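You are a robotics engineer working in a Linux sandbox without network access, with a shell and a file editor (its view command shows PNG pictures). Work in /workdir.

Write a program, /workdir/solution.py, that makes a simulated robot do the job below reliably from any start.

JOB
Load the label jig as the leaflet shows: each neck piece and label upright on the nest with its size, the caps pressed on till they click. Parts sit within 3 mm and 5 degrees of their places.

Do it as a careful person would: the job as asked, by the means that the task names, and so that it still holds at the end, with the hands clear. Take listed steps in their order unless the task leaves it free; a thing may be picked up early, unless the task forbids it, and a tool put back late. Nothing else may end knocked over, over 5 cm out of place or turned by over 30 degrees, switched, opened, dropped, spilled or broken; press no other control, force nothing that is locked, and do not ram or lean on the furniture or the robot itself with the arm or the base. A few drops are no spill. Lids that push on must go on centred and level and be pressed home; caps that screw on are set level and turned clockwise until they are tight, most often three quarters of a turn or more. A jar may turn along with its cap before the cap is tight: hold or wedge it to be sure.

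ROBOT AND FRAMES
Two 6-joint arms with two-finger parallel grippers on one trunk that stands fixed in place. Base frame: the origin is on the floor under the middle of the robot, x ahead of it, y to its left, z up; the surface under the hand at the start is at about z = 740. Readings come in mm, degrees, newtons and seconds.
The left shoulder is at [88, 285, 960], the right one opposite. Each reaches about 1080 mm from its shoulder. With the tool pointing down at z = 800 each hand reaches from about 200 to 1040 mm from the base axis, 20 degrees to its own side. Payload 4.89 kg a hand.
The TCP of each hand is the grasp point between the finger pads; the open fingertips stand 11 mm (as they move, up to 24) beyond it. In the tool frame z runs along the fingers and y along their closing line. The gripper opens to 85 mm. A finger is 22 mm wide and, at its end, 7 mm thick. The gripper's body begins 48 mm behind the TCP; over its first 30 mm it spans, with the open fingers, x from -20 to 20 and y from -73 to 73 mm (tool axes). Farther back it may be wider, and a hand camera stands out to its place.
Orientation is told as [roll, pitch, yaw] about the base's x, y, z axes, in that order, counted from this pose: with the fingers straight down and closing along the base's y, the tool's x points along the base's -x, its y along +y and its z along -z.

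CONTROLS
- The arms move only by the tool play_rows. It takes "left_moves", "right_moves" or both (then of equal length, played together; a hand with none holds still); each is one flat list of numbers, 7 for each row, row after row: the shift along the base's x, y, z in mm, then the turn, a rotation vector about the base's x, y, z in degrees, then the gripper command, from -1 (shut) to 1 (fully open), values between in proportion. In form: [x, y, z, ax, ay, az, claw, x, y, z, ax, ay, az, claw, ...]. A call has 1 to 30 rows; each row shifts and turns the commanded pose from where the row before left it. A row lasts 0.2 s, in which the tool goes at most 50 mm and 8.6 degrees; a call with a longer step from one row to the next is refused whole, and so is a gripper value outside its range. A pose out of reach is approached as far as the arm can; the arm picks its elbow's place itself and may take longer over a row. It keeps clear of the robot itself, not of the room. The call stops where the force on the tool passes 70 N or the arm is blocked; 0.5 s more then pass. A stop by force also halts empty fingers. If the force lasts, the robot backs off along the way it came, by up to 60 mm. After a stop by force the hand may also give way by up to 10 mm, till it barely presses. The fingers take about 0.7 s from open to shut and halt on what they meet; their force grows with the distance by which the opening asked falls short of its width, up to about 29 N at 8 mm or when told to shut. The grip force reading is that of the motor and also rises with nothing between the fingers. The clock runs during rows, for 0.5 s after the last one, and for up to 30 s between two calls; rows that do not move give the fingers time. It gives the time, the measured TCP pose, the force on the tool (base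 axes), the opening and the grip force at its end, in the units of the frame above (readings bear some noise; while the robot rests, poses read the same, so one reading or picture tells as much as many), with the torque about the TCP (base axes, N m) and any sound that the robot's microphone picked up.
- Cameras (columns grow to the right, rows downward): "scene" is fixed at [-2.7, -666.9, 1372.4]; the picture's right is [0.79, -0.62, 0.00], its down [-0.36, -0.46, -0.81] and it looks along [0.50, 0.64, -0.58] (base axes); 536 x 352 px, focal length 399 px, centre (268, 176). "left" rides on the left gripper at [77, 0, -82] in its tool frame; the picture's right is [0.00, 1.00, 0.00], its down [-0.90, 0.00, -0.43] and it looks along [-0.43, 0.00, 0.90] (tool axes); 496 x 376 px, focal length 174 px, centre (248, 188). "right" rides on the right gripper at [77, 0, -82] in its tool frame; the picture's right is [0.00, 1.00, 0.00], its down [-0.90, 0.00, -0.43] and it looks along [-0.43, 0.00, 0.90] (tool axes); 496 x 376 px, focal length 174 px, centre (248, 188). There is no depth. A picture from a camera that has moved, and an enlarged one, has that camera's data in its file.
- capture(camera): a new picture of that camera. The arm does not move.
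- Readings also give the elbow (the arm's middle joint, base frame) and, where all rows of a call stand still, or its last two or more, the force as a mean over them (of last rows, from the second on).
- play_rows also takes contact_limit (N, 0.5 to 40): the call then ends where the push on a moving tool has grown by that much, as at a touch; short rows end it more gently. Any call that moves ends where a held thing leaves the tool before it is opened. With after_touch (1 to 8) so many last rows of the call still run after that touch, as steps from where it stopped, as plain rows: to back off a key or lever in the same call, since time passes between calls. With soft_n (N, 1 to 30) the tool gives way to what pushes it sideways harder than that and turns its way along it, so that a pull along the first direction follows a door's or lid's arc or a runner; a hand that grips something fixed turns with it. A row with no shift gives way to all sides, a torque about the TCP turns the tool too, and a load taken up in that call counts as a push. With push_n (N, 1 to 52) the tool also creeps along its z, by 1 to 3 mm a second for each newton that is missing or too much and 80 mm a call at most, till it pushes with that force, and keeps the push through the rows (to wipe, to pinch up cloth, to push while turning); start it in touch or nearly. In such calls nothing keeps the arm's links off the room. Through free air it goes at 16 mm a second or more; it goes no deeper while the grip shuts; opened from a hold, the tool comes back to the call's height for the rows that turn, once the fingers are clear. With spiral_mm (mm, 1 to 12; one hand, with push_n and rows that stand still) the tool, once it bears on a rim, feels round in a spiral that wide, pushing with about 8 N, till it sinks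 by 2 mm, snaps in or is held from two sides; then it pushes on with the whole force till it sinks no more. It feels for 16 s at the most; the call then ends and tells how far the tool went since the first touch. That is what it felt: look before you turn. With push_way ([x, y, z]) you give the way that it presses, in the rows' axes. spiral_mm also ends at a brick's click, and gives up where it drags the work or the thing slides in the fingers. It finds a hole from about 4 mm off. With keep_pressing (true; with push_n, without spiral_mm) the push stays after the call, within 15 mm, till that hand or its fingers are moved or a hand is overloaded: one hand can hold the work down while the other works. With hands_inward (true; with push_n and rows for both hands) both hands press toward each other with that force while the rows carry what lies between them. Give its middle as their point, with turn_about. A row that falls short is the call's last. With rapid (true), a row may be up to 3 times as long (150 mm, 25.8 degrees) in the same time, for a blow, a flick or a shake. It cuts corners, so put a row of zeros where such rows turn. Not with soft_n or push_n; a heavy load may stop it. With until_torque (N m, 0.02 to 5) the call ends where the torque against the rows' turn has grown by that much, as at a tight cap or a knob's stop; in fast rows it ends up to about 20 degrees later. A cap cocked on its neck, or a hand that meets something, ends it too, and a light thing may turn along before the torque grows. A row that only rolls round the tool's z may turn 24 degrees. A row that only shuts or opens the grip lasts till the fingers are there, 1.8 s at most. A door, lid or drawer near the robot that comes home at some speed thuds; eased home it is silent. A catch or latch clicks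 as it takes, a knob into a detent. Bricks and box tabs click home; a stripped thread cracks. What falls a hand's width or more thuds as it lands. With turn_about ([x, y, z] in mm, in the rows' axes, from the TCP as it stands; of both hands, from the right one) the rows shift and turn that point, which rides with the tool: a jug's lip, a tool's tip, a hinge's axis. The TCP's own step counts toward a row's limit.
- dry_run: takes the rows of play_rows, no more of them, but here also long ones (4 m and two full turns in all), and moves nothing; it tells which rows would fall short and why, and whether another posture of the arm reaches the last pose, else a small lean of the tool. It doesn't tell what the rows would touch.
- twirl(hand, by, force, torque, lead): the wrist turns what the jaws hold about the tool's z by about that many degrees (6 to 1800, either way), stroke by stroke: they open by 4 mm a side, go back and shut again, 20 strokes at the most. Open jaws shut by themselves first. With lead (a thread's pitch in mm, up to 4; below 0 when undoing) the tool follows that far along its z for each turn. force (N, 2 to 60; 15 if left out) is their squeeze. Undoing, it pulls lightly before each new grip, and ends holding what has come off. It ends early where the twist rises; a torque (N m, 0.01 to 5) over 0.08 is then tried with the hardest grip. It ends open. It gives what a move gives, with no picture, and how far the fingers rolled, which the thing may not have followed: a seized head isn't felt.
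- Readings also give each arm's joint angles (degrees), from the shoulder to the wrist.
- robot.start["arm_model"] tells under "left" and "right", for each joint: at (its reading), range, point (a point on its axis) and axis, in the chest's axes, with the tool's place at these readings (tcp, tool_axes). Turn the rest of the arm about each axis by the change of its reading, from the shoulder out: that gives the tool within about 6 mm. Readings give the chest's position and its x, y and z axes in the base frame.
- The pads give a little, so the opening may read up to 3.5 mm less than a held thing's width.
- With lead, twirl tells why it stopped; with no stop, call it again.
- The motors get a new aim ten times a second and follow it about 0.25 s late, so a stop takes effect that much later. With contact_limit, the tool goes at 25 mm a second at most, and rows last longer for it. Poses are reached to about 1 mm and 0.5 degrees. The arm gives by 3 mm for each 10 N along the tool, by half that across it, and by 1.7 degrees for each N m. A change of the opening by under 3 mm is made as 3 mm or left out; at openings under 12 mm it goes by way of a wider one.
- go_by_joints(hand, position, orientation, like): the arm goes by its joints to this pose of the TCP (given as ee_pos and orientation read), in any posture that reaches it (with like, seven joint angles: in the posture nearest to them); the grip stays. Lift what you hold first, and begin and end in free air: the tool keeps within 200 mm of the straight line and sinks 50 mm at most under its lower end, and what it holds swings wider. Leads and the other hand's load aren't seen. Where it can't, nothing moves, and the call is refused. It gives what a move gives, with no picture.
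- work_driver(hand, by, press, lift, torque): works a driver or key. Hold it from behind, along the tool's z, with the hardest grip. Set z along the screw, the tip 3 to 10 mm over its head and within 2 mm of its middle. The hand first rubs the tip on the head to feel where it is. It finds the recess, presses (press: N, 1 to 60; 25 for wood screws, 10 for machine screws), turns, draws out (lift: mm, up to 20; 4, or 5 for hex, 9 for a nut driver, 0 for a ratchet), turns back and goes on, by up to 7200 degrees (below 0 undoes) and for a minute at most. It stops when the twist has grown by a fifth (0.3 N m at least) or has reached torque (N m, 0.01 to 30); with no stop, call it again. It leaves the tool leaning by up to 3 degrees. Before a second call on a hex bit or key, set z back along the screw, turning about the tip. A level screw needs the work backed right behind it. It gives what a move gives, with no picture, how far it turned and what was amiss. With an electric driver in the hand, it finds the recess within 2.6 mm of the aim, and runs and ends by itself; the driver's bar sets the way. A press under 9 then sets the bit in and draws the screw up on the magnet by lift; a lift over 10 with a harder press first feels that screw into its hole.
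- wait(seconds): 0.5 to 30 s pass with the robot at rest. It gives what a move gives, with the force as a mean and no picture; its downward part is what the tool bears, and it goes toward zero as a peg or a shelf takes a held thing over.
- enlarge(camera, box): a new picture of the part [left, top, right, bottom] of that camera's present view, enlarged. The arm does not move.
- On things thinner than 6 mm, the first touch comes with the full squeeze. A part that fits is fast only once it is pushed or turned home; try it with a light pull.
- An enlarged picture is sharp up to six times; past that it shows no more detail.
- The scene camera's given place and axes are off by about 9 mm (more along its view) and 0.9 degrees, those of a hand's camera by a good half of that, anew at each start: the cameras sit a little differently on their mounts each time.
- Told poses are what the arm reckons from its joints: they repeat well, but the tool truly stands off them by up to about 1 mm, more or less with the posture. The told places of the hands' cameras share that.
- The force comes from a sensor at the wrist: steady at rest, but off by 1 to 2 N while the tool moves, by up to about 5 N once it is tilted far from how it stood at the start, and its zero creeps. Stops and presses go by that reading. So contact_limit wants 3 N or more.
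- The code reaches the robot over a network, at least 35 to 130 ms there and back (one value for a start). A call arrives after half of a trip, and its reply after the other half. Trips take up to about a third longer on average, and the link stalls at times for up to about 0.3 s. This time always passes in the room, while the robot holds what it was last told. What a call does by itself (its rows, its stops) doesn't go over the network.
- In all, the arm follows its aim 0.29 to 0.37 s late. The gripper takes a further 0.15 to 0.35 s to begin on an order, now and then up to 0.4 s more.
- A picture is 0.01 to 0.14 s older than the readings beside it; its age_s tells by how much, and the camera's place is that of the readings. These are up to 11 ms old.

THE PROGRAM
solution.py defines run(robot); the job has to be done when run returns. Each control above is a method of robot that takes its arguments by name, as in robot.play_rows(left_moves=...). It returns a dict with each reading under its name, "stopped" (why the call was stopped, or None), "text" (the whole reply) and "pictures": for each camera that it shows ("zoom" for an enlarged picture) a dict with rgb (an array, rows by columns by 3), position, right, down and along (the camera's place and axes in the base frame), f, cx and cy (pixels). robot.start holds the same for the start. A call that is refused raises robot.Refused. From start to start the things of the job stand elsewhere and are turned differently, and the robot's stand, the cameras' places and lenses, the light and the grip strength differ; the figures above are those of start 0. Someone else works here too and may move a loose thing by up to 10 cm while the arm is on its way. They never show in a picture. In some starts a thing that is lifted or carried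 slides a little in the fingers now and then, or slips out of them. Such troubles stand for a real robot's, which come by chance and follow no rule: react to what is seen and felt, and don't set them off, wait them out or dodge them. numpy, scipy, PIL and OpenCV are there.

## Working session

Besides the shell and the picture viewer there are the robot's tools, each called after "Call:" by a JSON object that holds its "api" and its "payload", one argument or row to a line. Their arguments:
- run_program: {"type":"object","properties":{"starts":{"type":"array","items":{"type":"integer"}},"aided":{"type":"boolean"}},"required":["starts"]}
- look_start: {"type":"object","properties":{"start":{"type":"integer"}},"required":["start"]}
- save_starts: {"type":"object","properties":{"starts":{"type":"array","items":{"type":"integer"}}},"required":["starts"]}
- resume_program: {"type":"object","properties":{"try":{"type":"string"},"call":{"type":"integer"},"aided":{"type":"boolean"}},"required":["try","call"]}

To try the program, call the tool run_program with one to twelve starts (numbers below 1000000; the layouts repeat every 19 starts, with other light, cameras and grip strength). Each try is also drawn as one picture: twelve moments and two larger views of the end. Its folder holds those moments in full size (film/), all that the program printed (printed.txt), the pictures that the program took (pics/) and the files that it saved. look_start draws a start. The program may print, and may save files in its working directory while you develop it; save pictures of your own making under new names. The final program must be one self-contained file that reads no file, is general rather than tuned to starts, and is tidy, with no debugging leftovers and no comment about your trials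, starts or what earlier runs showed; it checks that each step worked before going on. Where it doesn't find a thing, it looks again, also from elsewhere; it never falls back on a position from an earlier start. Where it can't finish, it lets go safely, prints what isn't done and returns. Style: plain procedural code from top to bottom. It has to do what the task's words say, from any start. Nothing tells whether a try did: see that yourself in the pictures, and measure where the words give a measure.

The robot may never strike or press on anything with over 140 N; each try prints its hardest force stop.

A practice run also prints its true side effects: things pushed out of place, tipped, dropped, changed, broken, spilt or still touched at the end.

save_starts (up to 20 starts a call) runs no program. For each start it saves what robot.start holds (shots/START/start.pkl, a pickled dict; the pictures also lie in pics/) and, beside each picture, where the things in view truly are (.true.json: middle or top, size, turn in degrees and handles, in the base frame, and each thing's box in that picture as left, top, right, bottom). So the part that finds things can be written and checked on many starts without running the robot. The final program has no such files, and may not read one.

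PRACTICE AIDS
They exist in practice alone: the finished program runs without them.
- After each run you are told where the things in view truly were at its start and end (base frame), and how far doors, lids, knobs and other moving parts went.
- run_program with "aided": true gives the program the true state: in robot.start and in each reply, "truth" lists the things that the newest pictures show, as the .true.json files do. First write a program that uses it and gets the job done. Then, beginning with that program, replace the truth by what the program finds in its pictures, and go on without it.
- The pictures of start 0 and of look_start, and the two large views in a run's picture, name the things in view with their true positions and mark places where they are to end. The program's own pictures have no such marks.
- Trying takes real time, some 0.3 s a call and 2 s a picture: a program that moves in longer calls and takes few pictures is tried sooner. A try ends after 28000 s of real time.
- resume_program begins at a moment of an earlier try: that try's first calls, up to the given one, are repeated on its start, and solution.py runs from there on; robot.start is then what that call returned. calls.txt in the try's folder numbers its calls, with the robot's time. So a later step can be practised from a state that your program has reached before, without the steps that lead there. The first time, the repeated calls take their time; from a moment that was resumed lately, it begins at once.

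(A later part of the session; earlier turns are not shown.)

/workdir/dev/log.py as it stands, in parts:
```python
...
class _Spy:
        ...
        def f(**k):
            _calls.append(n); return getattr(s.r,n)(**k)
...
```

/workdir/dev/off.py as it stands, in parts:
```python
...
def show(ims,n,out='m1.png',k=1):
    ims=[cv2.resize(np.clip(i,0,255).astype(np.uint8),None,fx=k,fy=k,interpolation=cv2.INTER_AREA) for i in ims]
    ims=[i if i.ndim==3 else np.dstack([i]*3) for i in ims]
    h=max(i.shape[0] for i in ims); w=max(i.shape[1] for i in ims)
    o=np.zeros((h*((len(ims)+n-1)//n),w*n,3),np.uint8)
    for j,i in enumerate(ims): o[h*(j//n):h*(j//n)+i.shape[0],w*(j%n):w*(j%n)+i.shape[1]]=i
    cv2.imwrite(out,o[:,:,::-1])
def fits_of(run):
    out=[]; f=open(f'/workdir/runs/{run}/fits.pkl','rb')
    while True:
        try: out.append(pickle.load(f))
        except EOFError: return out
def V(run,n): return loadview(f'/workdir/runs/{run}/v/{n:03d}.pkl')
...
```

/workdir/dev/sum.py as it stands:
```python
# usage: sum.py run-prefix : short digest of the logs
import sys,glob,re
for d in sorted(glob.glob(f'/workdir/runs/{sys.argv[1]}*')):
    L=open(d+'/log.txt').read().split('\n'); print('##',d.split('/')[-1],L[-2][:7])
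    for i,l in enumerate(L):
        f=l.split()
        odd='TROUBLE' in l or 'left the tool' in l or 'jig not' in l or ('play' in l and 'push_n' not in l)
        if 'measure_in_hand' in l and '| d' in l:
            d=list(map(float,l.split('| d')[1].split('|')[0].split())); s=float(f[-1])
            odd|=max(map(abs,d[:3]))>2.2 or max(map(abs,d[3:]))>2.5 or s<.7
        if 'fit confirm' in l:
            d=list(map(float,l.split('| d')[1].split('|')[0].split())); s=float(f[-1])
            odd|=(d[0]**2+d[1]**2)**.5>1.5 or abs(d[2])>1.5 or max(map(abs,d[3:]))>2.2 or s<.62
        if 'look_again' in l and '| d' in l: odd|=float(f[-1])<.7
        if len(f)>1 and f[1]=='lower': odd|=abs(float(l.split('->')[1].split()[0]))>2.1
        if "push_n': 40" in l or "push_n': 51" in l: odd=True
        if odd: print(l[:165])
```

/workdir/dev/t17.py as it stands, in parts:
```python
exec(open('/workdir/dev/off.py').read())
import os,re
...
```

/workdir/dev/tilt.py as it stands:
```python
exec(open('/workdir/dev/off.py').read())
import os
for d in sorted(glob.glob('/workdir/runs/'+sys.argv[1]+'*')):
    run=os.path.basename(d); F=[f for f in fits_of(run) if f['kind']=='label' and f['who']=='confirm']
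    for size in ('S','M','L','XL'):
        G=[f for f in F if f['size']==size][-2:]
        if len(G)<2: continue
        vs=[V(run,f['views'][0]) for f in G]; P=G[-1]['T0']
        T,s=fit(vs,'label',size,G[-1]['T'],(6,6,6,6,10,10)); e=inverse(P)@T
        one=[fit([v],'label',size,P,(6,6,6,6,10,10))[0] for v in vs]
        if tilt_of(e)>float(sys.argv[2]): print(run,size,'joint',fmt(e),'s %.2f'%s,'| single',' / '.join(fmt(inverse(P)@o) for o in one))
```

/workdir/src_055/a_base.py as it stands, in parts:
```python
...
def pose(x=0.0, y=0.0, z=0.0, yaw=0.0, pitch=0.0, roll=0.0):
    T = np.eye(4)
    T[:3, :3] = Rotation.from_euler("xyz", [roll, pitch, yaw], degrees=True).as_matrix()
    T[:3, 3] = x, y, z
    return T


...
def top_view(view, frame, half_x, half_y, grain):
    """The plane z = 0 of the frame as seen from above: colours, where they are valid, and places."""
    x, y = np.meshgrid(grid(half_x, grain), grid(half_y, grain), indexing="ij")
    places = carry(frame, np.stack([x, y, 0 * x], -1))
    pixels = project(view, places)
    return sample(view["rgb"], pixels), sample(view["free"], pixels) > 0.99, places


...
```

Call:
{"api": "run_program", "payload": {
  "starts": [69,70,71,72,73,74,75,76,77,78,79,80]
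}}

```text
start 69: the program ran to its end; ended at 522 s after 535 calls; force stops 0; side effects: none; picture: runs/055_start69/film.png
truly, at the start (base frame, mm): label jig plate middle [545.0, -150.0, 757.0], turned -90.0 degrees; silicone pad middle [468.0, 214.0, 752.0], turned -90.0 degrees; small neck piece middle [635.0, 77.0, 756.0], turned -90.0 degrees; small neck label middle [485.0, -347.0, 755.0], turned -90.0 degrees; silicone pad middle [468.0, 76.0, 752.0], turned -90.0 degrees; medium neck piece middle [552.0, 77.0, 756.0], turned -90.0 degrees; medium neck label middle [625.0, -347.0, 755.0], turned -90.0 degrees; silicone pad middle [363.0, 261.0, 752.0], turned 163.0 degrees; large neck piece middle [635.0, 213.0, 756.0], turned -90.0 degrees; large neck label middle [415.0, -347.0, 755.0], turned -90.0 degrees; silicone pad middle [365.0, 131.0, 752.0], turned -93.0 degrees; extra large neck piece middle [552.0, 213.0, 756.0], turned -90.0 degrees; extra large neck label middle [555.0, -347.0, 755.0], turned -90.0 degrees; window guide middle [510.0, -475.0, 765.0], turned 0.0 degrees; window guide middle [510.0, -550.0, 765.0], turned 0.0 degrees; clamp cap middle [635.0, -412.0, 756.0], turned -96.0 degrees
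truly, at the end (base frame, mm): label jig plate middle [545.0, -150.0, 757.0], turned -90.0 degrees; silicone pad middle [597.0, -90.0, 756.0], turned -90.0 degrees; small neck piece middle [596.0, -90.0, 761.0], turned -90.0 degrees; small neck label middle [596.0, -90.0, 762.0], turned -90.0 degrees; silicone pad middle [597.0, -210.0, 756.0], turned -90.0 degrees; medium neck piece middle [598.0, -211.0, 761.0], turned -90.0 degrees; medium neck label middle [596.0, -210.0, 762.0], turned -90.0 degrees; silicone pad middle [507.0, -90.0, 756.0], turned 90.0 degrees; large neck piece middle [507.0, -90.0, 761.0], turned -90.0 degrees; large neck label middle [506.0, -90.0, 762.0], turned -90.0 degrees; silicone pad middle [508.0, -210.0, 756.0], turned -90.0 degrees; extra large neck piece middle [508.0, -210.0, 761.0], turned -90.0 degrees; extra large neck label middle [506.0, -210.0, 762.0], turned -91.0 degrees; window guide middle [596.0, -151.0, 772.0], turned -90.0 degrees; window guide middle [506.0, -150.0, 772.0], turned -90.0 degrees; clamp cap middle [506.0, -274.0, 773.0], turned -96.0 degrees
The jig is loaded.

start 70: the program ran to its end; ended at 601 s after 670 calls; force stops 0; side effects: none; picture: runs/055_start70/film.png
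truly, at the start (base frame, mm): label jig plate middle [445.0, -50.0, 757.0], turned -90.0 degrees; silicone pad middle [368.0, 314.0, 752.0], turned -90.0 degrees; small neck piece middle [535.0, 177.0, 756.0], turned -90.0 degrees; small neck label middle [385.0, -247.0, 755.0], turned -90.0 degrees; silicone pad middle [368.0, 176.0, 752.0], turned -90.0 degrees; medium neck piece middle [452.0, 177.0, 756.0], turned -90.0 degrees; medium neck label middle [525.0, -247.0, 755.0], turned -90.0 degrees; silicone pad middle [257.0, 346.0, 752.0], turned -179.0 degrees; large neck piece middle [535.0, 313.0, 756.0], turned -90.0 degrees; large neck label middle [315.0, -247.0, 755.0], turned -90.0 degrees; silicone pad middle [281.0, 204.0, 752.0], turned 79.0 degrees; extra large neck piece middle [452.0, 313.0, 756.0], turned -90.0 degrees; extra large neck label middle [455.0, -247.0, 755.0], turned -90.0 degrees; window guide middle [410.0, -375.0, 765.0], turned 0.0 degrees; window guide middle [410.0, -450.0, 765.0], turned 0.0 degrees; clamp cap middle [571.0, -379.0, 756.0], turned 111.0 degrees
truly, at the end (base frame, mm): label jig plate middle [445.0, -50.0, 757.0], turned -90.0 degrees; silicone pad middle [497.0, 10.0, 756.0], turned -90.0 degrees; small neck piece middle [497.0, 9.0, 761.0], turned -90.0 degrees; small neck label middle [496.0, 11.0, 762.0], turned -89.0 degrees; silicone pad middle [497.0, -110.0, 756.0], turned -90.0 degrees; medium neck piece middle [497.0, -110.0, 761.0], turned -90.0 degrees; medium neck label middle [496.0, -110.0, 762.0], turned -90.0 degrees; silicone pad middle [407.0, 10.0, 756.0], turned -90.0 degrees; large neck piece middle [407.0, 10.0, 761.0], turned -90.0 degrees; large neck label middle [406.0,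 10.0, 762.0], turned -90.0 degrees; silicone pad middle [407.0, -110.0, 756.0], turned 90.0 degrees; extra large neck piece middle [408.0, -110.0, 761.0], turned -90.0 degrees; extra large neck label middle [406.0, -111.0, 762.0], turned -90.0 degrees; window guide middle [496.0, -50.0, 772.0], turned -90.0 degrees; window guide middle [406.0, -49.0, 772.0], turned 90.0 degrees; clamp cap middle [406.0, -174.0, 773.0], turned 111.0 degrees
Trying again: a guide is not where it was.
The jig is loaded.

start 71: the program ran to its end; ended at 660 s after 625 calls; force stops 0; side effects: none; picture: runs/055_start71/film.png
truly, at the start (base frame, mm): label jig plate middle [595.0, 50.0, 757.0], turned -90.0 degrees; silicone pad middle [518.0, 414.0, 752.0], turned -90.0 degrees; small neck piece middle [685.0, 277.0, 756.0], turned -90.0 degrees; small neck label middle [535.0, -147.0, 755.0], turned -90.0 degrees; silicone pad middle [518.0, 276.0, 752.0], turned -90.0 degrees; medium neck piece middle [602.0, 277.0, 756.0], turned -90.0 degrees; medium neck label middle [675.0, -147.0, 755.0], turned -90.0 degrees; silicone pad middle [403.0, 439.0, 752.0], turned 89.0 degrees; large neck piece middle [685.0, 413.0, 756.0], turned -90.0 degrees; large neck label middle [465.0, -147.0, 755.0], turned -90.0 degrees; silicone pad middle [386.0, 259.0, 750.0], turned -84.0 degrees; extra large neck piece middle [602.0, 413.0, 756.0], turned -90.0 degrees; extra large neck label middle [605.0, -147.0, 755.0], turned -90.0 degrees; window guide middle [560.0, -275.0, 765.0], turned 0.0 degrees; window guide middle [560.0, -350.0, 765.0], turned 0.0 degrees; clamp cap middle [716.0, -229.0, 756.0], turned -111.0 degrees
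truly, at the end (base frame, mm): label jig plate middle [595.0, 50.0, 757.0], turned -90.0 degrees; silicone pad middle [647.0, 111.0, 756.0], turned -90.0 degrees; small neck piece middle [646.0, 110.0, 761.0], turned -90.0 degrees; small neck label middle [646.0, 110.0, 762.0], turned -90.0 degrees; silicone pad middle [647.0, -10.0, 756.0], turned -90.0 degrees; medium neck piece middle [647.0, -10.0, 761.0], turned -90.0 degrees; medium neck label middle [646.0, -10.0, 762.0], turned -90.0 degrees; silicone pad middle [557.0, 111.0, 756.0], turned 90.0 degrees; large neck piece middle [557.0, 110.0, 761.0], turned -90.0 degrees; large neck label middle [556.0, 111.0, 762.0], turned -90.0 degrees; silicone pad middle [558.0, -10.0, 756.0], turned -90.0 degrees; extra large neck piece middle [557.0, -10.0, 761.0], turned -90.0 degrees; extra large neck label middle [555.0, -10.0, 762.0], turned -90.0 degrees; window guide middle [646.0, 50.0, 772.0], turned -90.0 degrees; window guide middle [556.0, 50.0, 772.0], turned -90.0 degrees; clamp cap middle [556.0, -74.0, 773.0], turned -111.0 degrees
The jig is loaded.

start 72: the program ran to its end; ended at 753 s after 797 calls; force stops 0; side effects: none; picture: runs/055_start72/film.png
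truly, at the start (base frame, mm): label jig plate middle [445.0, 0.0, 757.0], turned -90.0 degrees; silicone pad middle [368.0, 364.0, 752.0], turned -90.0 degrees; small neck piece middle [535.0, 227.0, 756.0], turned -90.0 degrees; small neck label middle [385.0, -197.0, 755.0], turned -90.0 degrees; silicone pad middle [368.0, 226.0, 752.0], turned -90.0 degrees; medium neck piece middle [452.0, 227.0, 756.0], turned -90.0 degrees; medium neck label middle [525.0, -197.0, 755.0], turned -90.0 degrees; silicone pad middle [249.0, 378.0, 752.0], turned 65.0 degrees; large neck piece middle [535.0, 363.0, 756.0], turned -90.0 degrees; large neck label middle [315.0, -197.0, 755.0], turned -90.0 degrees; silicone pad middle [255.0, 244.0, 752.0], turned 135.0 degrees; extra large neck piece middle [452.0, 363.0, 756.0], turned -90.0 degrees; extra large neck label middle [455.0, -197.0, 755.0], turned -90.0 degrees; window guide middle [410.0, -325.0, 765.0], turned 0.0 degrees; window guide middle [410.0, -400.0, 765.0], turned 0.0 degrees; clamp cap middle [596.0, -268.0, 749.0], turned 93.0 degrees
truly, at the end (base frame, mm): label jig plate middle [445.0, 0.0, 757.0], turned -90.0 degrees; silicone pad middle [497.0, 60.0, 756.0], turned -90.0 degrees; small neck piece middle [497.0, 60.0, 761.0], turned -90.0 degrees; small neck label middle [496.0, 60.0, 762.0], turned -90.0 degrees; silicone pad middle [497.0, -61.0, 756.0], turned -90.0 degrees; medium neck piece middle [497.0, -60.0, 761.0], turned -90.0 degrees; medium neck label middle [496.0, -61.0, 762.0], turned -91.0 degrees; silicone pad middle [407.0, 59.0, 756.0], turned 90.0 degrees; large neck piece middle [407.0, 60.0, 761.0], turned -90.0 degrees; large neck label middle [406.0, 60.0, 762.0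], turned -90.0 degrees; silicone pad middle [407.0, -60.0, 756.0], turned 90.0 degrees; extra large neck piece middle [406.0, -60.0, 761.0], turned -90.0 degrees; extra large neck label middle [405.0, -59.0, 762.0], turned -90.0 degrees; window guide middle [496.0, 0.0, 772.0], turned 90.0 degrees; window guide middle [406.0, -1.0, 772.0], turned -90.0 degrees; clamp cap middle [496.0, -124.0, 773.0], turned 137.0 degrees
Trying again: the neck piece does not sit true.
Trying again: the fingers met something beside the cap.
The jig is loaded.

start 73: the program ran to its end; ended at 861 s after 917 calls; force stops 0; side effects: none; picture: runs/055_start73/film.png
truly, at the start (base frame, mm): label jig plate middle [445.0, -100.0, 757.0], turned -90.0 degrees; silicone pad middle [368.0, 264.0, 752.0], turned -90.0 degrees; small neck piece middle [535.0, 127.0, 756.0], turned -90.0 degrees; small neck label middle [379.0, -294.0, 755.0], turned -90.0 degrees; silicone pad middle [368.0, 126.0, 752.0], turned -90.0 degrees; medium neck piece middle [452.0, 127.0, 756.0], turned -90.0 degrees; medium neck label middle [519.0, -294.0, 755.0], turned -90.0 degrees; silicone pad middle [275.0, 324.0, 752.0], turned 108.0 degrees; large neck piece middle [535.0, 263.0, 756.0], turned -90.0 degrees; large neck label middle [309.0, -294.0, 755.0], turned -90.0 degrees; silicone pad middle [282.0, 126.0, 752.0], turned -90.0 degrees; extra large neck piece middle [452.0, 263.0, 756.0], turned -90.0 degrees; extra large neck label middle [449.0, -294.0, 755.0], turned -90.0 degrees; window guide middle [404.0, -422.0, 765.0], turned 0.0 degrees; window guide middle [403.0, -497.0, 765.0], turned 0.0 degrees; clamp cap middle [591.0, -392.0, 748.0], turned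 -122.0 degrees
truly, at the end (base frame, mm): label jig plate middle [445.0, -100.0, 757.0], turned -90.0 degrees; silicone pad middle [496.0, -40.0, 756.0], turned -90.0 degrees; small neck piece middle [498.0, -40.0, 761.0], turned -90.0 degrees; small neck label middle [497.0, -41.0, 762.0], turned -90.0 degrees; silicone pad middle [498.0, -160.0, 756.0], turned -90.0 degrees; medium neck piece middle [497.0, -160.0, 761.0], turned -90.0 degrees; medium neck label middle [497.0, -160.0, 762.0], turned -90.0 degrees; silicone pad middle [407.0, -40.0, 756.0], turned 90.0 degrees; large neck piece middle [407.0, -40.0, 761.0], turned -90.0 degrees; large neck label middle [405.0, -41.0, 762.0], turned -90.0 degrees; silicone pad middle [407.0, -160.0, 756.0], turned -90.0 degrees; extra large neck piece middle [408.0, -160.0, 761.0], turned -90.0 degrees; extra large neck label middle [405.0, -161.0, 762.0], turned -90.0 degrees; window guide middle [497.0, -100.0, 772.0], turned 90.0 degrees; window guide middle [407.0, -101.0, 772.0], turned -90.0 degrees; clamp cap middle [406.0, -224.0, 773.0], turned -122.0 degrees
Trying again: the left hand stopped on its way (stopped in row 10 (left hand): the held thing left the tool; the commanded pose is now the measured one).
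Trying again: the neck piece does not sit true.
Trying again: the neck piece does not sit true.
Trying again: the neck piece does not sit true.
Trying again: a guide is not in the fingers.
Trying again: a cap is not in the fingers.
Trying again: a label is not in the fingers.
The jig is loaded.

start 74: the program ran to its end; ended at 721 s after 693 calls; force stops 0; side effects: none; picture: runs/055_start74/film.png
truly, at the start (base frame, mm): label jig plate middle [495.0, -50.0, 757.0], turned -90.0 degrees; silicone pad middle [418.0, 314.0, 752.0], turned -90.0 degrees; small neck piece middle [585.0, 177.0, 756.0], turned -90.0 degrees; small neck label middle [435.0, -247.0, 755.0], turned -90.0 degrees; silicone pad middle [418.0, 176.0, 752.0], turned -90.0 degrees; medium neck piece middle [502.0, 177.0, 756.0], turned -90.0 degrees; medium neck label middle [575.0, -247.0, 755.0], turned -90.0 degrees; silicone pad middle [313.0, 298.0, 752.0], turned -54.0 degrees; large neck piece middle [585.0, 313.0, 756.0], turned -90.0 degrees; large neck label middle [365.0, -247.0, 755.0], turned -90.0 degrees; silicone pad middle [314.0, 159.0, 752.0], turned -78.0 degrees; extra large neck piece middle [502.0, 313.0, 756.0], turned -90.0 degrees; extra large neck label middle [505.0, -247.0, 755.0], turned -90.0 degrees; window guide middle [460.0, -375.0, 765.0], turned 0.0 degrees; window guide middle [460.0, -450.0, 765.0], turned 0.0 degrees; clamp cap middle [595.0, -308.0, 756.0], turned -139.0 degrees
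truly, at the end (base frame, mm): label jig plate middle [495.0, -50.0, 757.0], turned -90.0 degrees; silicone pad middle [547.0, 10.0, 756.0], turned -90.0 degrees; small neck piece middle [546.0, 10.0, 761.0], turned -90.0 degrees; small neck label middle [546.0, 10.0, 762.0], turned -90.0 degrees; silicone pad middle [547.0, -110.0, 756.0], turned -90.0 degrees; medium neck piece middle [546.0, -110.0, 761.0], turned -90.0 degrees; medium neck label middle [546.0, -110.0, 762.0], turned -90.0 degrees; silicone pad middle [457.0, 9.0, 756.0], turned -90.0 degrees; large neck piece middle [457.0, 9.0, 761.0], turned -90.0 degrees; large neck label middle [456.0, 10.0, 762.0], turned -90.0 degrees; silicone pad middle [457.0, -110.0, 756.0], turned -90.0 degrees; extra large neck piece middle [457.0, -111.0, 761.0], turned -90.0 degrees; extra large neck label middle [456.0, -110.0, 762.0], turned -90.0 degrees; window guide middle [546.0, -50.0, 772.0], turned -90.0 degrees; window guide middle [456.0, -49.0, 772.0], turned -90.0 degrees; clamp cap middle [456.0, 74.0, 773.0], turned -139.0 degrees
Trying again: the left hand stopped on its way (stopped in row 6 (left hand): the held thing left the tool; the commanded pose is now the measured one).
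The jig is loaded.

start 75: the program ran to its end; ended at 518 s after 545 calls; force stops 0; side effects: none; picture: runs/055_start75/film.png
truly, at the start (base frame, mm): label jig plate middle [445.0, -50.0, 757.0], turned -90.0 degrees; silicone pad middle [368.0, 314.0, 752.0], turned -90.0 degrees; small neck piece middle [535.0, 177.0, 756.0], turned -90.0 degrees; small neck label middle [385.0, -247.0, 755.0], turned -90.0 degrees; silicone pad middle [368.0, 176.0, 752.0], turned -90.0 degrees; medium neck piece middle [452.0, 177.0, 756.0], turned -90.0 degrees; medium neck label middle [525.0, -247.0, 755.0], turned -90.0 degrees; silicone pad middle [263.0, 273.0, 752.0], turned 19.0 degrees; large neck piece middle [535.0, 313.0, 756.0], turned -90.0 degrees; large neck label middle [315.0, -247.0, 755.0], turned -90.0 degrees; silicone pad middle [277.0, 158.0, 752.0], turned -87.0 degrees; extra large neck piece middle [452.0, 313.0, 756.0], turned -90.0 degrees; extra large neck label middle [455.0, -247.0, 755.0], turned -90.0 degrees; window guide middle [410.0, -375.0, 765.0], turned 0.0 degrees; window guide middle [410.0, -450.0, 765.0], turned 0.0 degrees; clamp cap middle [573.0, -340.0, 756.0], turned -64.0 degrees
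truly, at the end (base frame, mm): label jig plate middle [445.0, -50.0, 757.0], turned -90.0 degrees; silicone pad middle [407.0, 10.0, 756.0], turned -90.0 degrees; small neck piece middle [497.0, 11.0, 761.0], turned -90.0 degrees; small neck label middle [496.0, 10.0, 762.0], turned -89.0 degrees; silicone pad middle [497.0, -110.0, 756.0], turned -90.0 degrees; medium neck piece middle [496.0, -110.0, 761.0], turned -90.0 degrees; medium neck label middle [496.0, -110.0, 762.0], turned -90.0 degrees; silicone pad middle [497.0, 11.0, 756.0], turned 90.0 degrees; large neck piece middle [407.0, 10.0, 761.0], turned -91.0 degrees; large neck label middle [407.0, 10.0, 762.0], turned -90.0 degrees; silicone pad middle [407.0, -110.0, 756.0], turned -90.0 degrees; extra large neck piece middle [407.0, -110.0, 761.0], turned -90.0 degrees; extra large neck label middle [406.0, -110.0, 762.0], turned -90.0 degrees; window guide middle [496.0, -50.0, 772.0], turned 90.0 degrees; window guide middle [406.0, -49.0, 772.0], turned -90.0 degrees; clamp cap middle [406.0, -174.0, 773.0], turned -65.0 degrees
The jig is loaded.

start 76: the program ran to its end; ended at 883 s after 980 calls; force stops 0; side effects: none; picture: runs/055_start76/film.png
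truly, at the start (base frame, mm): label jig plate middle [445.0, 50.0, 757.0], turned -90.0 degrees; silicone pad middle [368.0, 414.0, 752.0], turned -90.0 degrees; small neck piece middle [535.0, 277.0, 756.0], turned -90.0 degrees; small neck label middle [385.0, -147.0, 755.0], turned -90.0 degrees; silicone pad middle [368.0, 276.0, 752.0], turned -90.0 degrees; medium neck piece middle [452.0, 277.0, 756.0], turned -90.0 degrees; medium neck label middle [525.0, -147.0, 755.0], turned -90.0 degrees; silicone pad middle [282.0, 414.0, 752.0], turned -90.0 degrees; large neck piece middle [535.0, 413.0, 756.0], turned -90.0 degrees; large neck label middle [315.0, -147.0, 755.0], turned -90.0 degrees; silicone pad middle [259.0, 276.0, 752.0], turned 116.0 degrees; extra large neck piece middle [452.0, 413.0, 756.0], turned -90.0 degrees; extra large neck label middle [455.0, -147.0, 755.0], turned -90.0 degrees; window guide middle [407.0, -289.0, 765.0], turned -178.0 degrees; window guide middle [410.0, -350.0, 765.0], turned 0.0 degrees; clamp cap middle [593.0, -169.0, 749.0], turned 46.0 degrees
truly, at the end (base frame, mm): label jig plate middle [445.0, 50.0, 757.0], turned -90.0 degrees; silicone pad middle [497.0, 110.0, 756.0], turned -90.0 degrees; small neck piece middle [497.0, 110.0, 761.0], turned -90.0 degrees; small neck label middle [495.0, 110.0, 762.0], turned -91.0 degrees; silicone pad middle [497.0, -10.0, 756.0], turned -90.0 degrees; medium neck piece middle [497.0, -10.0, 761.0], turned -90.0 degrees; medium neck label middle [495.0, -10.0, 762.0], turned -91.0 degrees; silicone pad middle [407.0, 110.0, 756.0], turned -90.0 degrees; large neck piece middle [407.0, 110.0, 761.0], turned -90.0 degrees; large neck label middle [406.0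, 110.0, 762.0], turned -90.0 degrees; silicone pad middle [407.0, -10.0, 756.0], turned 90.0 degrees; extra large neck piece middle [408.0, -10.0, 761.0], turned -90.0 degrees; extra large neck label middle [406.0, -11.0, 762.0], turned -90.0 degrees; window guide middle [497.0, 49.0, 772.0], turned -90.0 degrees; window guide middle [406.0, 50.0, 772.0], turned 90.0 degrees; clamp cap middle [496.0, 174.0, 773.0], turned -130.0 degrees
Trying again: the neck piece does not sit true.
Trying again: the neck piece does not sit true.
Trying again: the fingers met something beside the cap.
Trying again: the fingers met something beside the cap.
Trying again: the fingers met something beside the cap.
Trying again: a label is not in the fingers.
The jig is loaded.

start 77: the program ran to its end; ended at 540 s after 533 calls; force stops 0; side effects: none; picture: runs/055_start77/film.png
truly, at the start (base frame, mm): label jig plate middle [545.0, -150.0, 757.0], turned -90.0 degrees; silicone pad middle [468.0, 214.0, 752.0], turned -90.0 degrees; small neck piece middle [635.0, 77.0, 756.0], turned -90.0 degrees; small neck label middle [485.0, -347.0, 755.0], turned -90.0 degrees; silicone pad middle [468.0, 76.0, 752.0], turned -90.0 degrees; medium neck piece middle [552.0, 77.0, 756.0], turned -90.0 degrees; medium neck label middle [625.0, -347.0, 755.0], turned -90.0 degrees; silicone pad middle [361.0, 249.0, 752.0], turned -87.0 degrees; large neck piece middle [635.0, 213.0, 756.0], turned -90.0 degrees; large neck label middle [415.0, -347.0, 755.0], turned -90.0 degrees; silicone pad middle [380.0, 27.0, 752.0], turned 114.0 degrees; extra large neck piece middle [552.0, 213.0, 756.0], turned -90.0 degrees; extra large neck label middle [555.0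, -347.0, 755.0], turned -90.0 degrees; window guide middle [502.0, -464.0, 765.0], turned 177.0 degrees; window guide middle [510.0, -550.0, 765.0], turned 0.0 degrees; clamp cap middle [607.0, -411.0, 756.0], turned -18.0 degrees
truly, at the end (base frame, mm): label jig plate middle [545.0, -150.0, 757.0], turned -90.0 degrees; silicone pad middle [597.0, -90.0, 756.0], turned -90.0 degrees; small neck piece middle [596.0, -90.0, 761.0], turned -90.0 degrees; small neck label middle [596.0, -90.0, 762.0], turned -90.0 degrees; silicone pad middle [597.0, -210.0, 756.0], turned -90.0 degrees; medium neck piece middle [596.0, -210.0, 761.0], turned -90.0 degrees; medium neck label middle [596.0, -210.0, 762.0], turned -90.0 degrees; silicone pad middle [507.0, -90.0, 756.0], turned -90.0 degrees; large neck piece middle [506.0, -90.0, 761.0], turned -90.0 degrees; large neck label middle [506.0, -90.0, 762.0], turned -90.0 degrees; silicone pad middle [507.0, -210.0, 756.0], turned 90.0 degrees; extra large neck piece middle [506.0, -210.0, 761.0], turned -91.0 degrees; extra large neck label middle [505.0, -210.0, 762.0], turned -90.0 degrees; window guide middle [596.0, -150.0, 772.0], turned 90.0 degrees; window guide middle [507.0, -150.0, 772.0], turned -90.0 degrees; clamp cap middle [506.0, -26.0, 773.0], turned -18.0 degrees
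The jig is loaded.

start 78: the program ran to its end; ended at 682 s after 726 calls; force stops 0; side effects: none; picture: runs/055_start78/film.png
truly, at the start (base frame, mm): label jig plate middle [445.0, -150.0, 757.0], turned -90.0 degrees; silicone pad middle [368.0, 214.0, 752.0], turned -90.0 degrees; small neck piece middle [535.0, 77.0, 756.0], turned -90.0 degrees; small neck label middle [385.0, -347.0, 755.0], turned -90.0 degrees; silicone pad middle [368.0, 76.0, 752.0], turned -90.0 degrees; medium neck piece middle [452.0, 77.0, 756.0], turned -90.0 degrees; medium neck label middle [525.0, -347.0, 755.0], turned -90.0 degrees; large neck piece middle [535.0, 213.0, 756.0], turned -90.0 degrees; large neck label middle [315.0, -347.0, 755.0], turned -90.0 degrees; silicone pad middle [282.0, 76.0, 752.0], turned -90.0 degrees; extra large neck piece middle [452.0, 213.0, 756.0], turned -90.0 degrees; extra large neck label middle [455.0, -347.0, 755.0], turned -90.0 degrees; window guide middle [410.0, -475.0, 765.0], turned 0.0 degrees; window guide middle [410.0, -550.0, 765.0], turned 0.0 degrees; clamp cap middle [570.0, -372.0, 756.0], turned 49.0 degrees; clamp cap middle [418.0, -398.0, 756.0], turned -81.0 degrees
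truly, at the end (base frame, mm): label jig plate middle [445.0, -150.0, 757.0], turned -90.0 degrees; silicone pad middle [497.0, -90.0, 756.0], turned -90.0 degrees; small neck piece middle [497.0, -91.0, 761.0], turned -90.0 degrees; small neck label middle [495.0, -90.0, 762.0], turned -90.0 degrees; silicone pad middle [497.0, -210.0, 756.0], turned -90.0 degrees; medium neck piece middle [497.0, -210.0, 761.0], turned -90.0 degrees; medium neck label middle [496.0, -210.0, 762.0], turned -90.0 degrees; silicone pad middle [407.0, -90.0, 756.0], turned -90.0 degrees; large neck piece middle [407.0, -91.0, 761.0], turned -90.0 degrees; large neck label middle [406.0, -90.0, 762.0], turned -90.0 degrees; silicone pad middle [407.0, -210.0, 756.0], turned -90.0 degrees; extra large neck piece middle [407.0, -210.0, 761.0], turned -91.0 degrees; extra large neck label middle [405.0, -209.0, 762.0], turned -90.0 degrees; window guide middle [496.0, -150.0, 772.0], turned 90.0 degrees; window guide middle [407.0, -150.0, 772.0], turned -90.0 degrees; clamp cap middle [406.0, -26.0, 773.0], turned 49.0 degrees
Trying again: the left hand stopped on its way (stopped in row 11 (left hand): the held thing left the tool; the commanded pose is now the measured one).
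The jig is loaded.

start 79: the program ran to its end; ended at 617 s after 584 calls; force stops 0; side effects: none; picture: runs/055_start79/film.png
truly, at the start (base frame, mm): label jig plate middle [445.0, 0.0, 757.0], turned -90.0 degrees; silicone pad middle [368.0, 364.0, 752.0], turned -90.0 degrees; small neck piece middle [535.0, 227.0, 756.0], turned -90.0 degrees; small neck label middle [373.0, -194.0, 755.0], turned -90.0 degrees; silicone pad middle [368.0, 226.0, 752.0], turned -90.0 degrees; medium neck piece middle [452.0, 227.0, 756.0], turned -90.0 degrees; medium neck label middle [513.0, -193.0, 755.0], turned -90.0 degrees; silicone pad middle [265.0, 428.0, 752.0], turned -85.0 degrees; large neck piece middle [535.0, 363.0, 756.0], turned -90.0 degrees; large neck label middle [303.0, -194.0, 755.0], turned -90.0 degrees; silicone pad middle [282.0, 226.0, 752.0], turned -90.0 degrees; extra large neck piece middle [452.0, 363.0, 756.0], turned -90.0 degrees; extra large neck label middle [443.0, -193.0, 755.0], turned -90.0 degrees; window guide middle [398.0, -321.0, 765.0], turned 0.0 degrees; window guide middle [399.0, -396.0, 765.0], turned 0.0 degrees; clamp cap middle [544.0, -259.0, 756.0], turned -166.0 degrees
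truly, at the end (base frame, mm): label jig plate middle [445.0, 0.0, 757.0], turned -90.0 degrees; silicone pad middle [497.0, 61.0, 756.0], turned -90.0 degrees; small neck piece middle [496.0, 61.0, 761.0], turned -90.0 degrees; small neck label middle [495.0, 60.0, 762.0], turned -90.0 degrees; silicone pad middle [497.0, -60.0, 756.0], turned -90.0 degrees; medium neck piece middle [497.0, -60.0, 761.0], turned -90.0 degrees; medium neck label middle [496.0, -60.0, 762.0], turned -89.0 degrees; silicone pad middle [407.0, 60.0, 756.0], turned -90.0 degrees; large neck piece middle [406.0, 60.0, 761.0], turned -90.0 degrees; large neck label middle [406.0, 60.0, 762.0], turned -90.0 degrees; silicone pad middle [407.0, -60.0, 756.0], turned -90.0 degrees; extra large neck piece middle [408.0, -60.0, 761.0], turned -90.0 degrees; extra large neck label middle [406.0, -60.0, 762.0], turned -90.0 degrees; window guide middle [496.0, 1.0, 772.0], turned 90.0 degrees; window guide middle [406.0, 0.0, 772.0], turned -90.0 degrees; clamp cap middle [406.0, 124.0, 773.0], turned -166.0 degrees
Trying again: a cap is not where it was.
The jig is loaded.

start 80: the program ran to its end; ended at 665 s after 709 calls; force stops 0; side effects: none; picture: runs/055_start80/film.png
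truly, at the start (base frame, mm): label jig plate middle [495.0, -100.0, 757.0], turned -90.0 degrees; silicone pad middle [418.0, 264.0, 752.0], turned -90.0 degrees; small neck piece middle [585.0, 127.0, 756.0], turned -90.0 degrees; small neck label middle [435.0, -297.0, 755.0], turned -90.0 degrees; silicone pad middle [418.0, 126.0, 752.0], turned -90.0 degrees; medium neck piece middle [502.0, 127.0, 756.0], turned -90.0 degrees; medium neck label middle [575.0, -297.0, 755.0], turned -90.0 degrees; silicone pad middle [332.0, 264.0, 752.0], turned -90.0 degrees; large neck piece middle [585.0, 263.0, 756.0], turned -90.0 degrees; large neck label middle [365.0, -297.0, 755.0], turned -90.0 degrees; silicone pad middle [332.0, 126.0, 752.0], turned -90.0 degrees; extra large neck piece middle [502.0, 263.0, 756.0], turned -90.0 degrees; extra large neck label middle [505.0, -297.0, 755.0], turned -90.0 degrees; window guide middle [460.0, -425.0, 765.0], turned 0.0 degrees; window guide middle [460.0, -500.0, 765.0], turned 0.0 degrees; clamp cap middle [623.0, -343.0, 756.0], turned -10.0 degrees
truly, at the end (base frame, mm): label jig plate middle [495.0, -100.0, 757.0], turned -90.0 degrees; silicone pad middle [547.0, -40.0, 756.0], turned -90.0 degrees; small neck piece middle [548.0, -40.0, 761.0], turned -90.0 degrees; small neck label middle [546.0, -41.0, 762.0], turned -91.0 degrees; silicone pad middle [547.0, -160.0, 756.0], turned -90.0 degrees; medium neck piece middle [547.0, -160.0, 761.0], turned -91.0 degrees; medium neck label middle [547.0, -160.0, 762.0], turned -90.0 degrees; silicone pad middle [457.0, -40.0, 756.0], turned -90.0 degrees; large neck piece middle [457.0, -40.0, 761.0], turned -90.0 degrees; large neck label middle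 [456.0, -40.0, 762.0], turned -89.0 degrees; silicone pad middle [457.0, -159.0, 756.0], turned -90.0 degrees; extra large neck piece middle [457.0, -161.0, 761.0], turned -90.0 degrees; extra large neck label middle [456.0, -160.0, 762.0], turned -90.0 degrees; window guide middle [546.0, -100.0, 772.0], turned -90.0 degrees; window guide middle [457.0, -99.0, 772.0], turned 90.0 degrees; clamp cap middle [456.0, -224.0, 773.0], turned -10.0 degrees
Trying again: a pad is not where it was.
Trying again: the neck piece does not sit true.
Trying again: the neck piece does not sit true.
The jig is loaded.
```

```bash
cd /workdir; python3 dev/tilt.py 055 1.5; python3 dev/sum.py 055 | cut -c1-150 | grep -v "TROUBLE put\|TROUBLE bring" | head -90; for d in runs/055*; do echo -n "$(grep -c 'snap' $d/log.txt) "; done
```

```text
055_start73 S joint -0.2 1.1 -1.7 -0.1 -1.4 1.8 s 0.87 | single 0.1 1.2 0.1 0.1 -0.4 -0.1 / 1.0 0.6 0.2 0.2 0.3 -0.3
055_start73 L joint 1.8 -0.3 2.0 0.5 -1.6 2.0 s 0.99 | single 1.1 -0.1 0.2 0.4 -0.6 -0.1 / 1.4 -0.7 0.4 0.4 -0.0 0.1
055_start79 XL joint -0.7 -0.0 0.8 -0.1 0.7 1.5 s 1.00 | single -0.5 0.1 -0.1 -0.0 0.0 -0.0 / -0.3 -0.3 -0.2 -0.1 0.2 0.2
## 055_start69  521.5 
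  85.5    lower 52.1 -59.4 22.5 89.9 0.0 -0.0 -> 2.6 err -0.9 -1.0 2.6 -0.0 -0.1 0.0 [0.3, 0.5, -0.5] [0.01, 0.0, 0.03] stopped in row 14 (left hand):
## 055_start70  601.3 
 151.4    fit confirm [47] pad None | -37.5 58.5 0.1 -90.1 1.6 -0.2 | d 1.5 0.5 0.1 -0.1 1.6 -0.2 | s 0.71
 290.3    fit confirm [87] guide None | 53.0 -0.6 9.1 -88.1 -0.1 0.4 | d 0.6 2.0 -0.4 1.9 -0.1 0.4 | s 0.47
 290.3 TROUBLE confirm a guide is not where it was
 439.8    lower -46.3 -354.6 23.8 60.0 -33.0 0.0 -> -2.3 err -2.3 -0.2 -1.3 -0.3 -0.1 -0.1 [1.3, 0.7, 1.0] [-0.13, 0.18, 0.01] stopped in row 20 (righ
## 055_start71  660.4 
 479.3    fit look_again [136] cap None | -39.4 -344.3 12.9 179.9 0.2 -1.1 | d 0.1 0.2 0.1 -0.0 -0.4 0.9 | s 0.58
## 055_start72  753.3 
 150.3    fit measure_in_hand [46] pad None | -37.8 60.5 29.3 90.2 -0.6 -0.3 | d 0.7 -0.4 -0.5 0.3 -0.7 0.0 | s 0.49
 155.2    fit measure_in_hand [47] pad None | -37.3 60.4 16.4 89.6 0.2 0.3 | d 0.4 0.2 0.1 -0.4 0.1 -0.0 | s 0.49
 157.5    lower -37.7 70.7 24.3 90.8 45.0 0.6 -> 3.5 err -2.6 0.8 2.4 -0.2 -0.1 0.0 [0.9, -3.0, -0.4] [0.3, 0.06, -0.07] stopped in row 8 (left hand):
 161.0    lower -36.8 70.7 24.3 90.8 45.0 0.6 -> 2.4 err -1.5 0.4 1.9 0.0 0.3 0.2 [0.9, -2.6, -1.4] [0.15, 0.06, -0.04] stopped in row 8 (left hand): 
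 217.5    fit confirm [61] neck piece S | 53.9 60.1 8.2 -90.0 -0.1 -0.1 | d -0.1 1.9 0.2 -0.0 -0.1 -0.1 | s 0.94
 217.5 TROUBLE confirm the neck piece does not sit true
 434.3    fit look_again [132] cap None | -38.9 -343.3 14.0 -180.0 0.1 -0.9 | d -0.5 0.2 0.7 0.0 -0.2 1.1 | s 0.62
 619.3    lower -164.4 -263.9 29.0 -15.0 -0.0 0.0 -> 3.1 err -0.2 -0.6 3.1 -0.2 0.3 0.2 [-0.1, 0.2, 0.7] [-0.02, -0.03, 0.01] 
 619.3 TROUBLE take the fingers met something beside the cap
## 055_start73  861.2 
 110.6    play {} stopped in row 10 (left hand): the held thing left the tool; the commanded pose is now the measured one [] [407.2, -160.1, 804.6] [0
 182.3    lower 51.7 59.6 22.5 -89.9 -0.0 -0.1 -> 2.5 err 0.5 0.6 2.5 0.0 0.0 0.2 [0.2, 0.1, -0.4] [-0.01, 0.05, 0.0] stopped in row 14 (left hand):
 219.3    fit confirm [67] pad None | -38.2 60.5 0.1 -90.3 -0.5 0.1 | d -0.5 -0.2 0.1 -0.3 -0.5 0.1 | s 0.61
 246.4    fit confirm [76] neck piece M | 50.1 -59.0 8.3 -90.0 0.0 0.1 | d -1.0 -1.9 0.3 -0.0 0.0 0.1 | s 0.97
 246.4 TROUBLE confirm the neck piece does not sit true
 301.0    fit confirm [89] neck piece XL | -36.2 -60.1 8.3 -89.9 0.1 0.2 | d 0.1 1.8 0.3 0.1 0.1 0.2 | s 0.94
 301.0 TROUBLE confirm the neck piece does not sit true
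 360.7    fit confirm [106] neck piece S | 54.6 59.8 8.5 -90.3 -0.2 0.0 | d 0.2 2.6 0.5 -0.3 -0.2 0.0 | s 0.97
 360.7 TROUBLE confirm the neck piece does not sit true
 436.8    fit measure_in_hand [130] guide None | 51.5 -0.9 35.9 -89.3 7.5 -0.2 | d 0.5 0.7 -3.5 0.8 7.4 0.0 | s 0.79
 439.3    lower 51.1 5.0 43.7 89.3 7.1 -0.2 -> 11.6 err -3.1 -0.6 11.3 0.2 -2.0 0.1 [-0.3, 0.1, 0.5] [0.01, -0.04, -0.01] stopped in row 8 (right hand
 558.3 TROUBLE take a cap is not in the fingers
 747.0    play {'rapid': True} stopped in row 16 (right hand): the held thing left the tool; the commanded pose is now the measured one [] [496.6, -16
 856.2    fit confirm [247] label L | -39.6 58.6 9.9 -89.6 -0.1 0.1 | d 1.4 -0.6 0.4 0.4 -0.1 0.1 | s 1.00
## 055_start74  721.1 
 152.2    play {} stopped in row 6 (left hand): the held thing left the tool; the commanded pose is now the measured one [] [394.5, 136.2, 825.8] [-0.
 199.8    fit confirm [63] pad None | 52.0 -58.3 1.0 -90.1 -1.6 -0.7 | d -1.7 -0.0 1.0 -0.1 -1.6 -0.7 | s 0.81
## 055_start75  518.0 
## 055_start76  883.4 
 117.1    fit measure_in_hand [38] pad None | -37.8 -60.8 26.1 90.1 4.0 -0.3 | d -0.5 0.5 -3.9 0.2 4.0 0.0 | s 1.00
 159.8    jig not confirmed 45
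 201.9    fit confirm [57] neck piece M | 49.8 -59.1 8.2 -89.6 -0.3 -0.2 | d -0.9 -2.2 0.2 0.4 -0.3 -0.2 | s 0.97
 201.9 TROUBLE confirm the neck piece does not sit true
 288.1    fit confirm [77] neck piece XL | -34.2 -60.0 8.4 -89.5 -0.2 -0.0 | d 0.0 3.8 0.4 0.5 -0.2 -0.0 | s 0.97
 288.1 TROUBLE confirm the neck piece does not sit true
 425.7    lower 145.2 -217.4 15.5 -10.3 -0.0 0.0 -> 10.8 err -0.3 0.1 10.8 -0.1 -0.2 -0.1 [0.8, 0.2, -0.7] [-0.03, 0.11, 0.0] stopped in row 10 (right
 425.7 TROUBLE take the fingers met something beside the cap
 450.1    lower 144.7 -217.5 15.5 -10.1 -0.0 0.0 -> 5.9 err -0.1 -0.7 5.9 -0.0 0.0 -0.1 [0.3, 0.5, -0.4] [-0.07, 0.04, -0.01] stopped in row 11 (right
 450.1 TROUBLE take the fingers met something beside the cap
 473.5    lower 152.9 -218.9 15.5 -10.4 -0.0 0.0 -> 17.0 err 0.3 -0.1 17.0 -0.0 -0.1 0.0 [0.2, 0.2, -1.1] [-0.02, 0.01, -0.01] stopped in row 8 (right
 473.5 TROUBLE take the fingers met something beside the cap
 538.5    lower -5.7 -354.8 23.8 60.1 -33.0 0.0 -> -2.3 err -1.2 -0.1 -2.0 -0.0 -0.0 0.2 [0.2, -1.1, 0.6] [0.07, 0.03, 0.04] stopped in row 19 (right 
 708.5    play {'rapid': True} stopped in row 8 (right hand): the held thing left the tool; the commanded pose is now the measured one [] [450.9, -117
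## 055_start77  539.6 
 128.8    lower 52.2 60.1 23.1 -89.9 -0.1 -0.3 -> 2.6 err 0.2 -0.2 2.6 0.1 0.1 0.3 [-0.7, 0.2, -1.0] [0.04, -0.08, -0.01] stopped in row 14 (left hand
 152.3    lower -37.8 59.5 23.4 -90.0 0.3 -0.8 -> 2.4 err 0.1 0.2 2.4 0.1 -0.3 0.1 [-0.7, 0.7, -0.3] [-0.08, -0.1, 0.0] stopped in row 14 (left hand):
 287.1    fit measure_in_hand [85] guide None | -39.2 -0.9 39.4 90.2 3.6 -0.1 | d -1.0 -0.1 -0.4 0.3 3.3 0.0 | s 1.00
## 055_start78  681.6 
 216.2    play {} stopped in row 11 (left hand): the held thing left the tool; the commanded pose is now the measured one [] [408.2, -176.8, 825.7] [0
## 055_start79  617.1 
  98.8    lower 51.8 -59.8 23.2 89.9 -0.1 -0.0 -> 2.3 err -0.4 -0.0 2.3 0.1 -0.1 0.0 [0.0, 0.5, -0.6] [-0.02, 0.0, -0.01] stopped in row 13 (left hand
 166.8    jig not confirmed 46
 354.0    fit look_again [105] cap None | -51.3 -252.5 -4.0 -0.0 -0.1 -0.3 | d 0.0 0.0 0.0 -0.0 -0.0 -0.0 | s 0.00
 354.0 TROUBLE take a cap is not where it was
## 055_start80  664.8 
  95.5    fit look_again [36] pad None | -162.6 225.9 -4.0 90.2 1.1 -0.9 | d -0.0 0.0 0.0 -0.0 -0.0 -0.0 | s 0.00
  95.5 TROUBLE take a pad is not where it was
 162.0    lower 52.7 58.9 22.5 -90.2 0.3 -1.6 -> 2.8 err -0.2 0.6 2.9 0.1 0.0 -0.2 [0.4, 1.0, 0.6] [-0.07, -0.02, 0.05] stopped in row 14 (left hand):
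 165.5    lower 52.4 58.9 21.9 -90.1 0.4 -1.4 -> 3.4 err -0.1 -0.7 3.4 -0.1 0.0 0.3 [0.2, 0.6, -0.5] [0.04, 0.0, 0.03] stopped in row 8 (left hand): 
 169.0    lower 53.3 58.9 21.9 -90.1 0.4 -1.4 -> 3.4 err -0.1 0.2 3.5 -0.1 -0.1 -0.4 [0.3, 0.8, 0.6] [-0.09, 0.01, 0.03] stopped in row 8 (left hand):
 200.4    lower -37.8 60.2 22.8 90.3 -0.3 0.2 -> 2.8 err 0.2 -0.3 2.8 0.0 0.0 0.2 [0.0, -0.3, 0.6] [-0.05, 0.01, 0.0] stopped in row 15 (left hand):
 232.3    fit confirm [78] neck piece M | 49.1 -60.4 8.5 -89.2 -0.3 -0.1 | d 0.4 -2.9 0.5 0.8 -0.3 -0.1 | s 0.95
 232.3 TROUBLE confirm the neck piece does not sit true
 346.4    fit confirm [109] neck piece L | -33.8 60.9 8.4 -90.1 -0.1 -0.2 | d -0.9 4.2 0.4 -0.1 -0.1 -0.2 | s 0.95
 346.4 TROUBLE confirm the neck piece does not sit true
4 4 4 4 4 4 4 4 4 4 4 4 
```

```bash
cd /workdir && cat > dev/ends.py <<'EOF'
# usage: ends.py prefix : the last look at the whole jig of each run
exec(open('/workdir/dev/off.py').read())
import os
ims=[]
for d in sorted(glob.glob('/workdir/runs/'+sys.argv[1]+'*')):
    run=os.path.basename(d); n=max(f['views'][0] for f in fits_of(run) if f['who']=='confirm')
    for m in range(n,n-8,-1):
        v=V(run,m)
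        if v['f']<560: break
    rgb,valid,_=top_view(v,v['plate']@pose(0,0,12),100,150,0.62)
    im=np.ascontiguousarray(np.clip(rgb[::-1,::-1]*1.15,0,255).astype(np.uint8)); cv2.putText(im,run[9:],(5,22),0,.7,(255,0,255),2); ims.append(im)
show(ims,3,'m1.png')
EOF
python3 dev/ends.py 055
```

```text
(no output)
```

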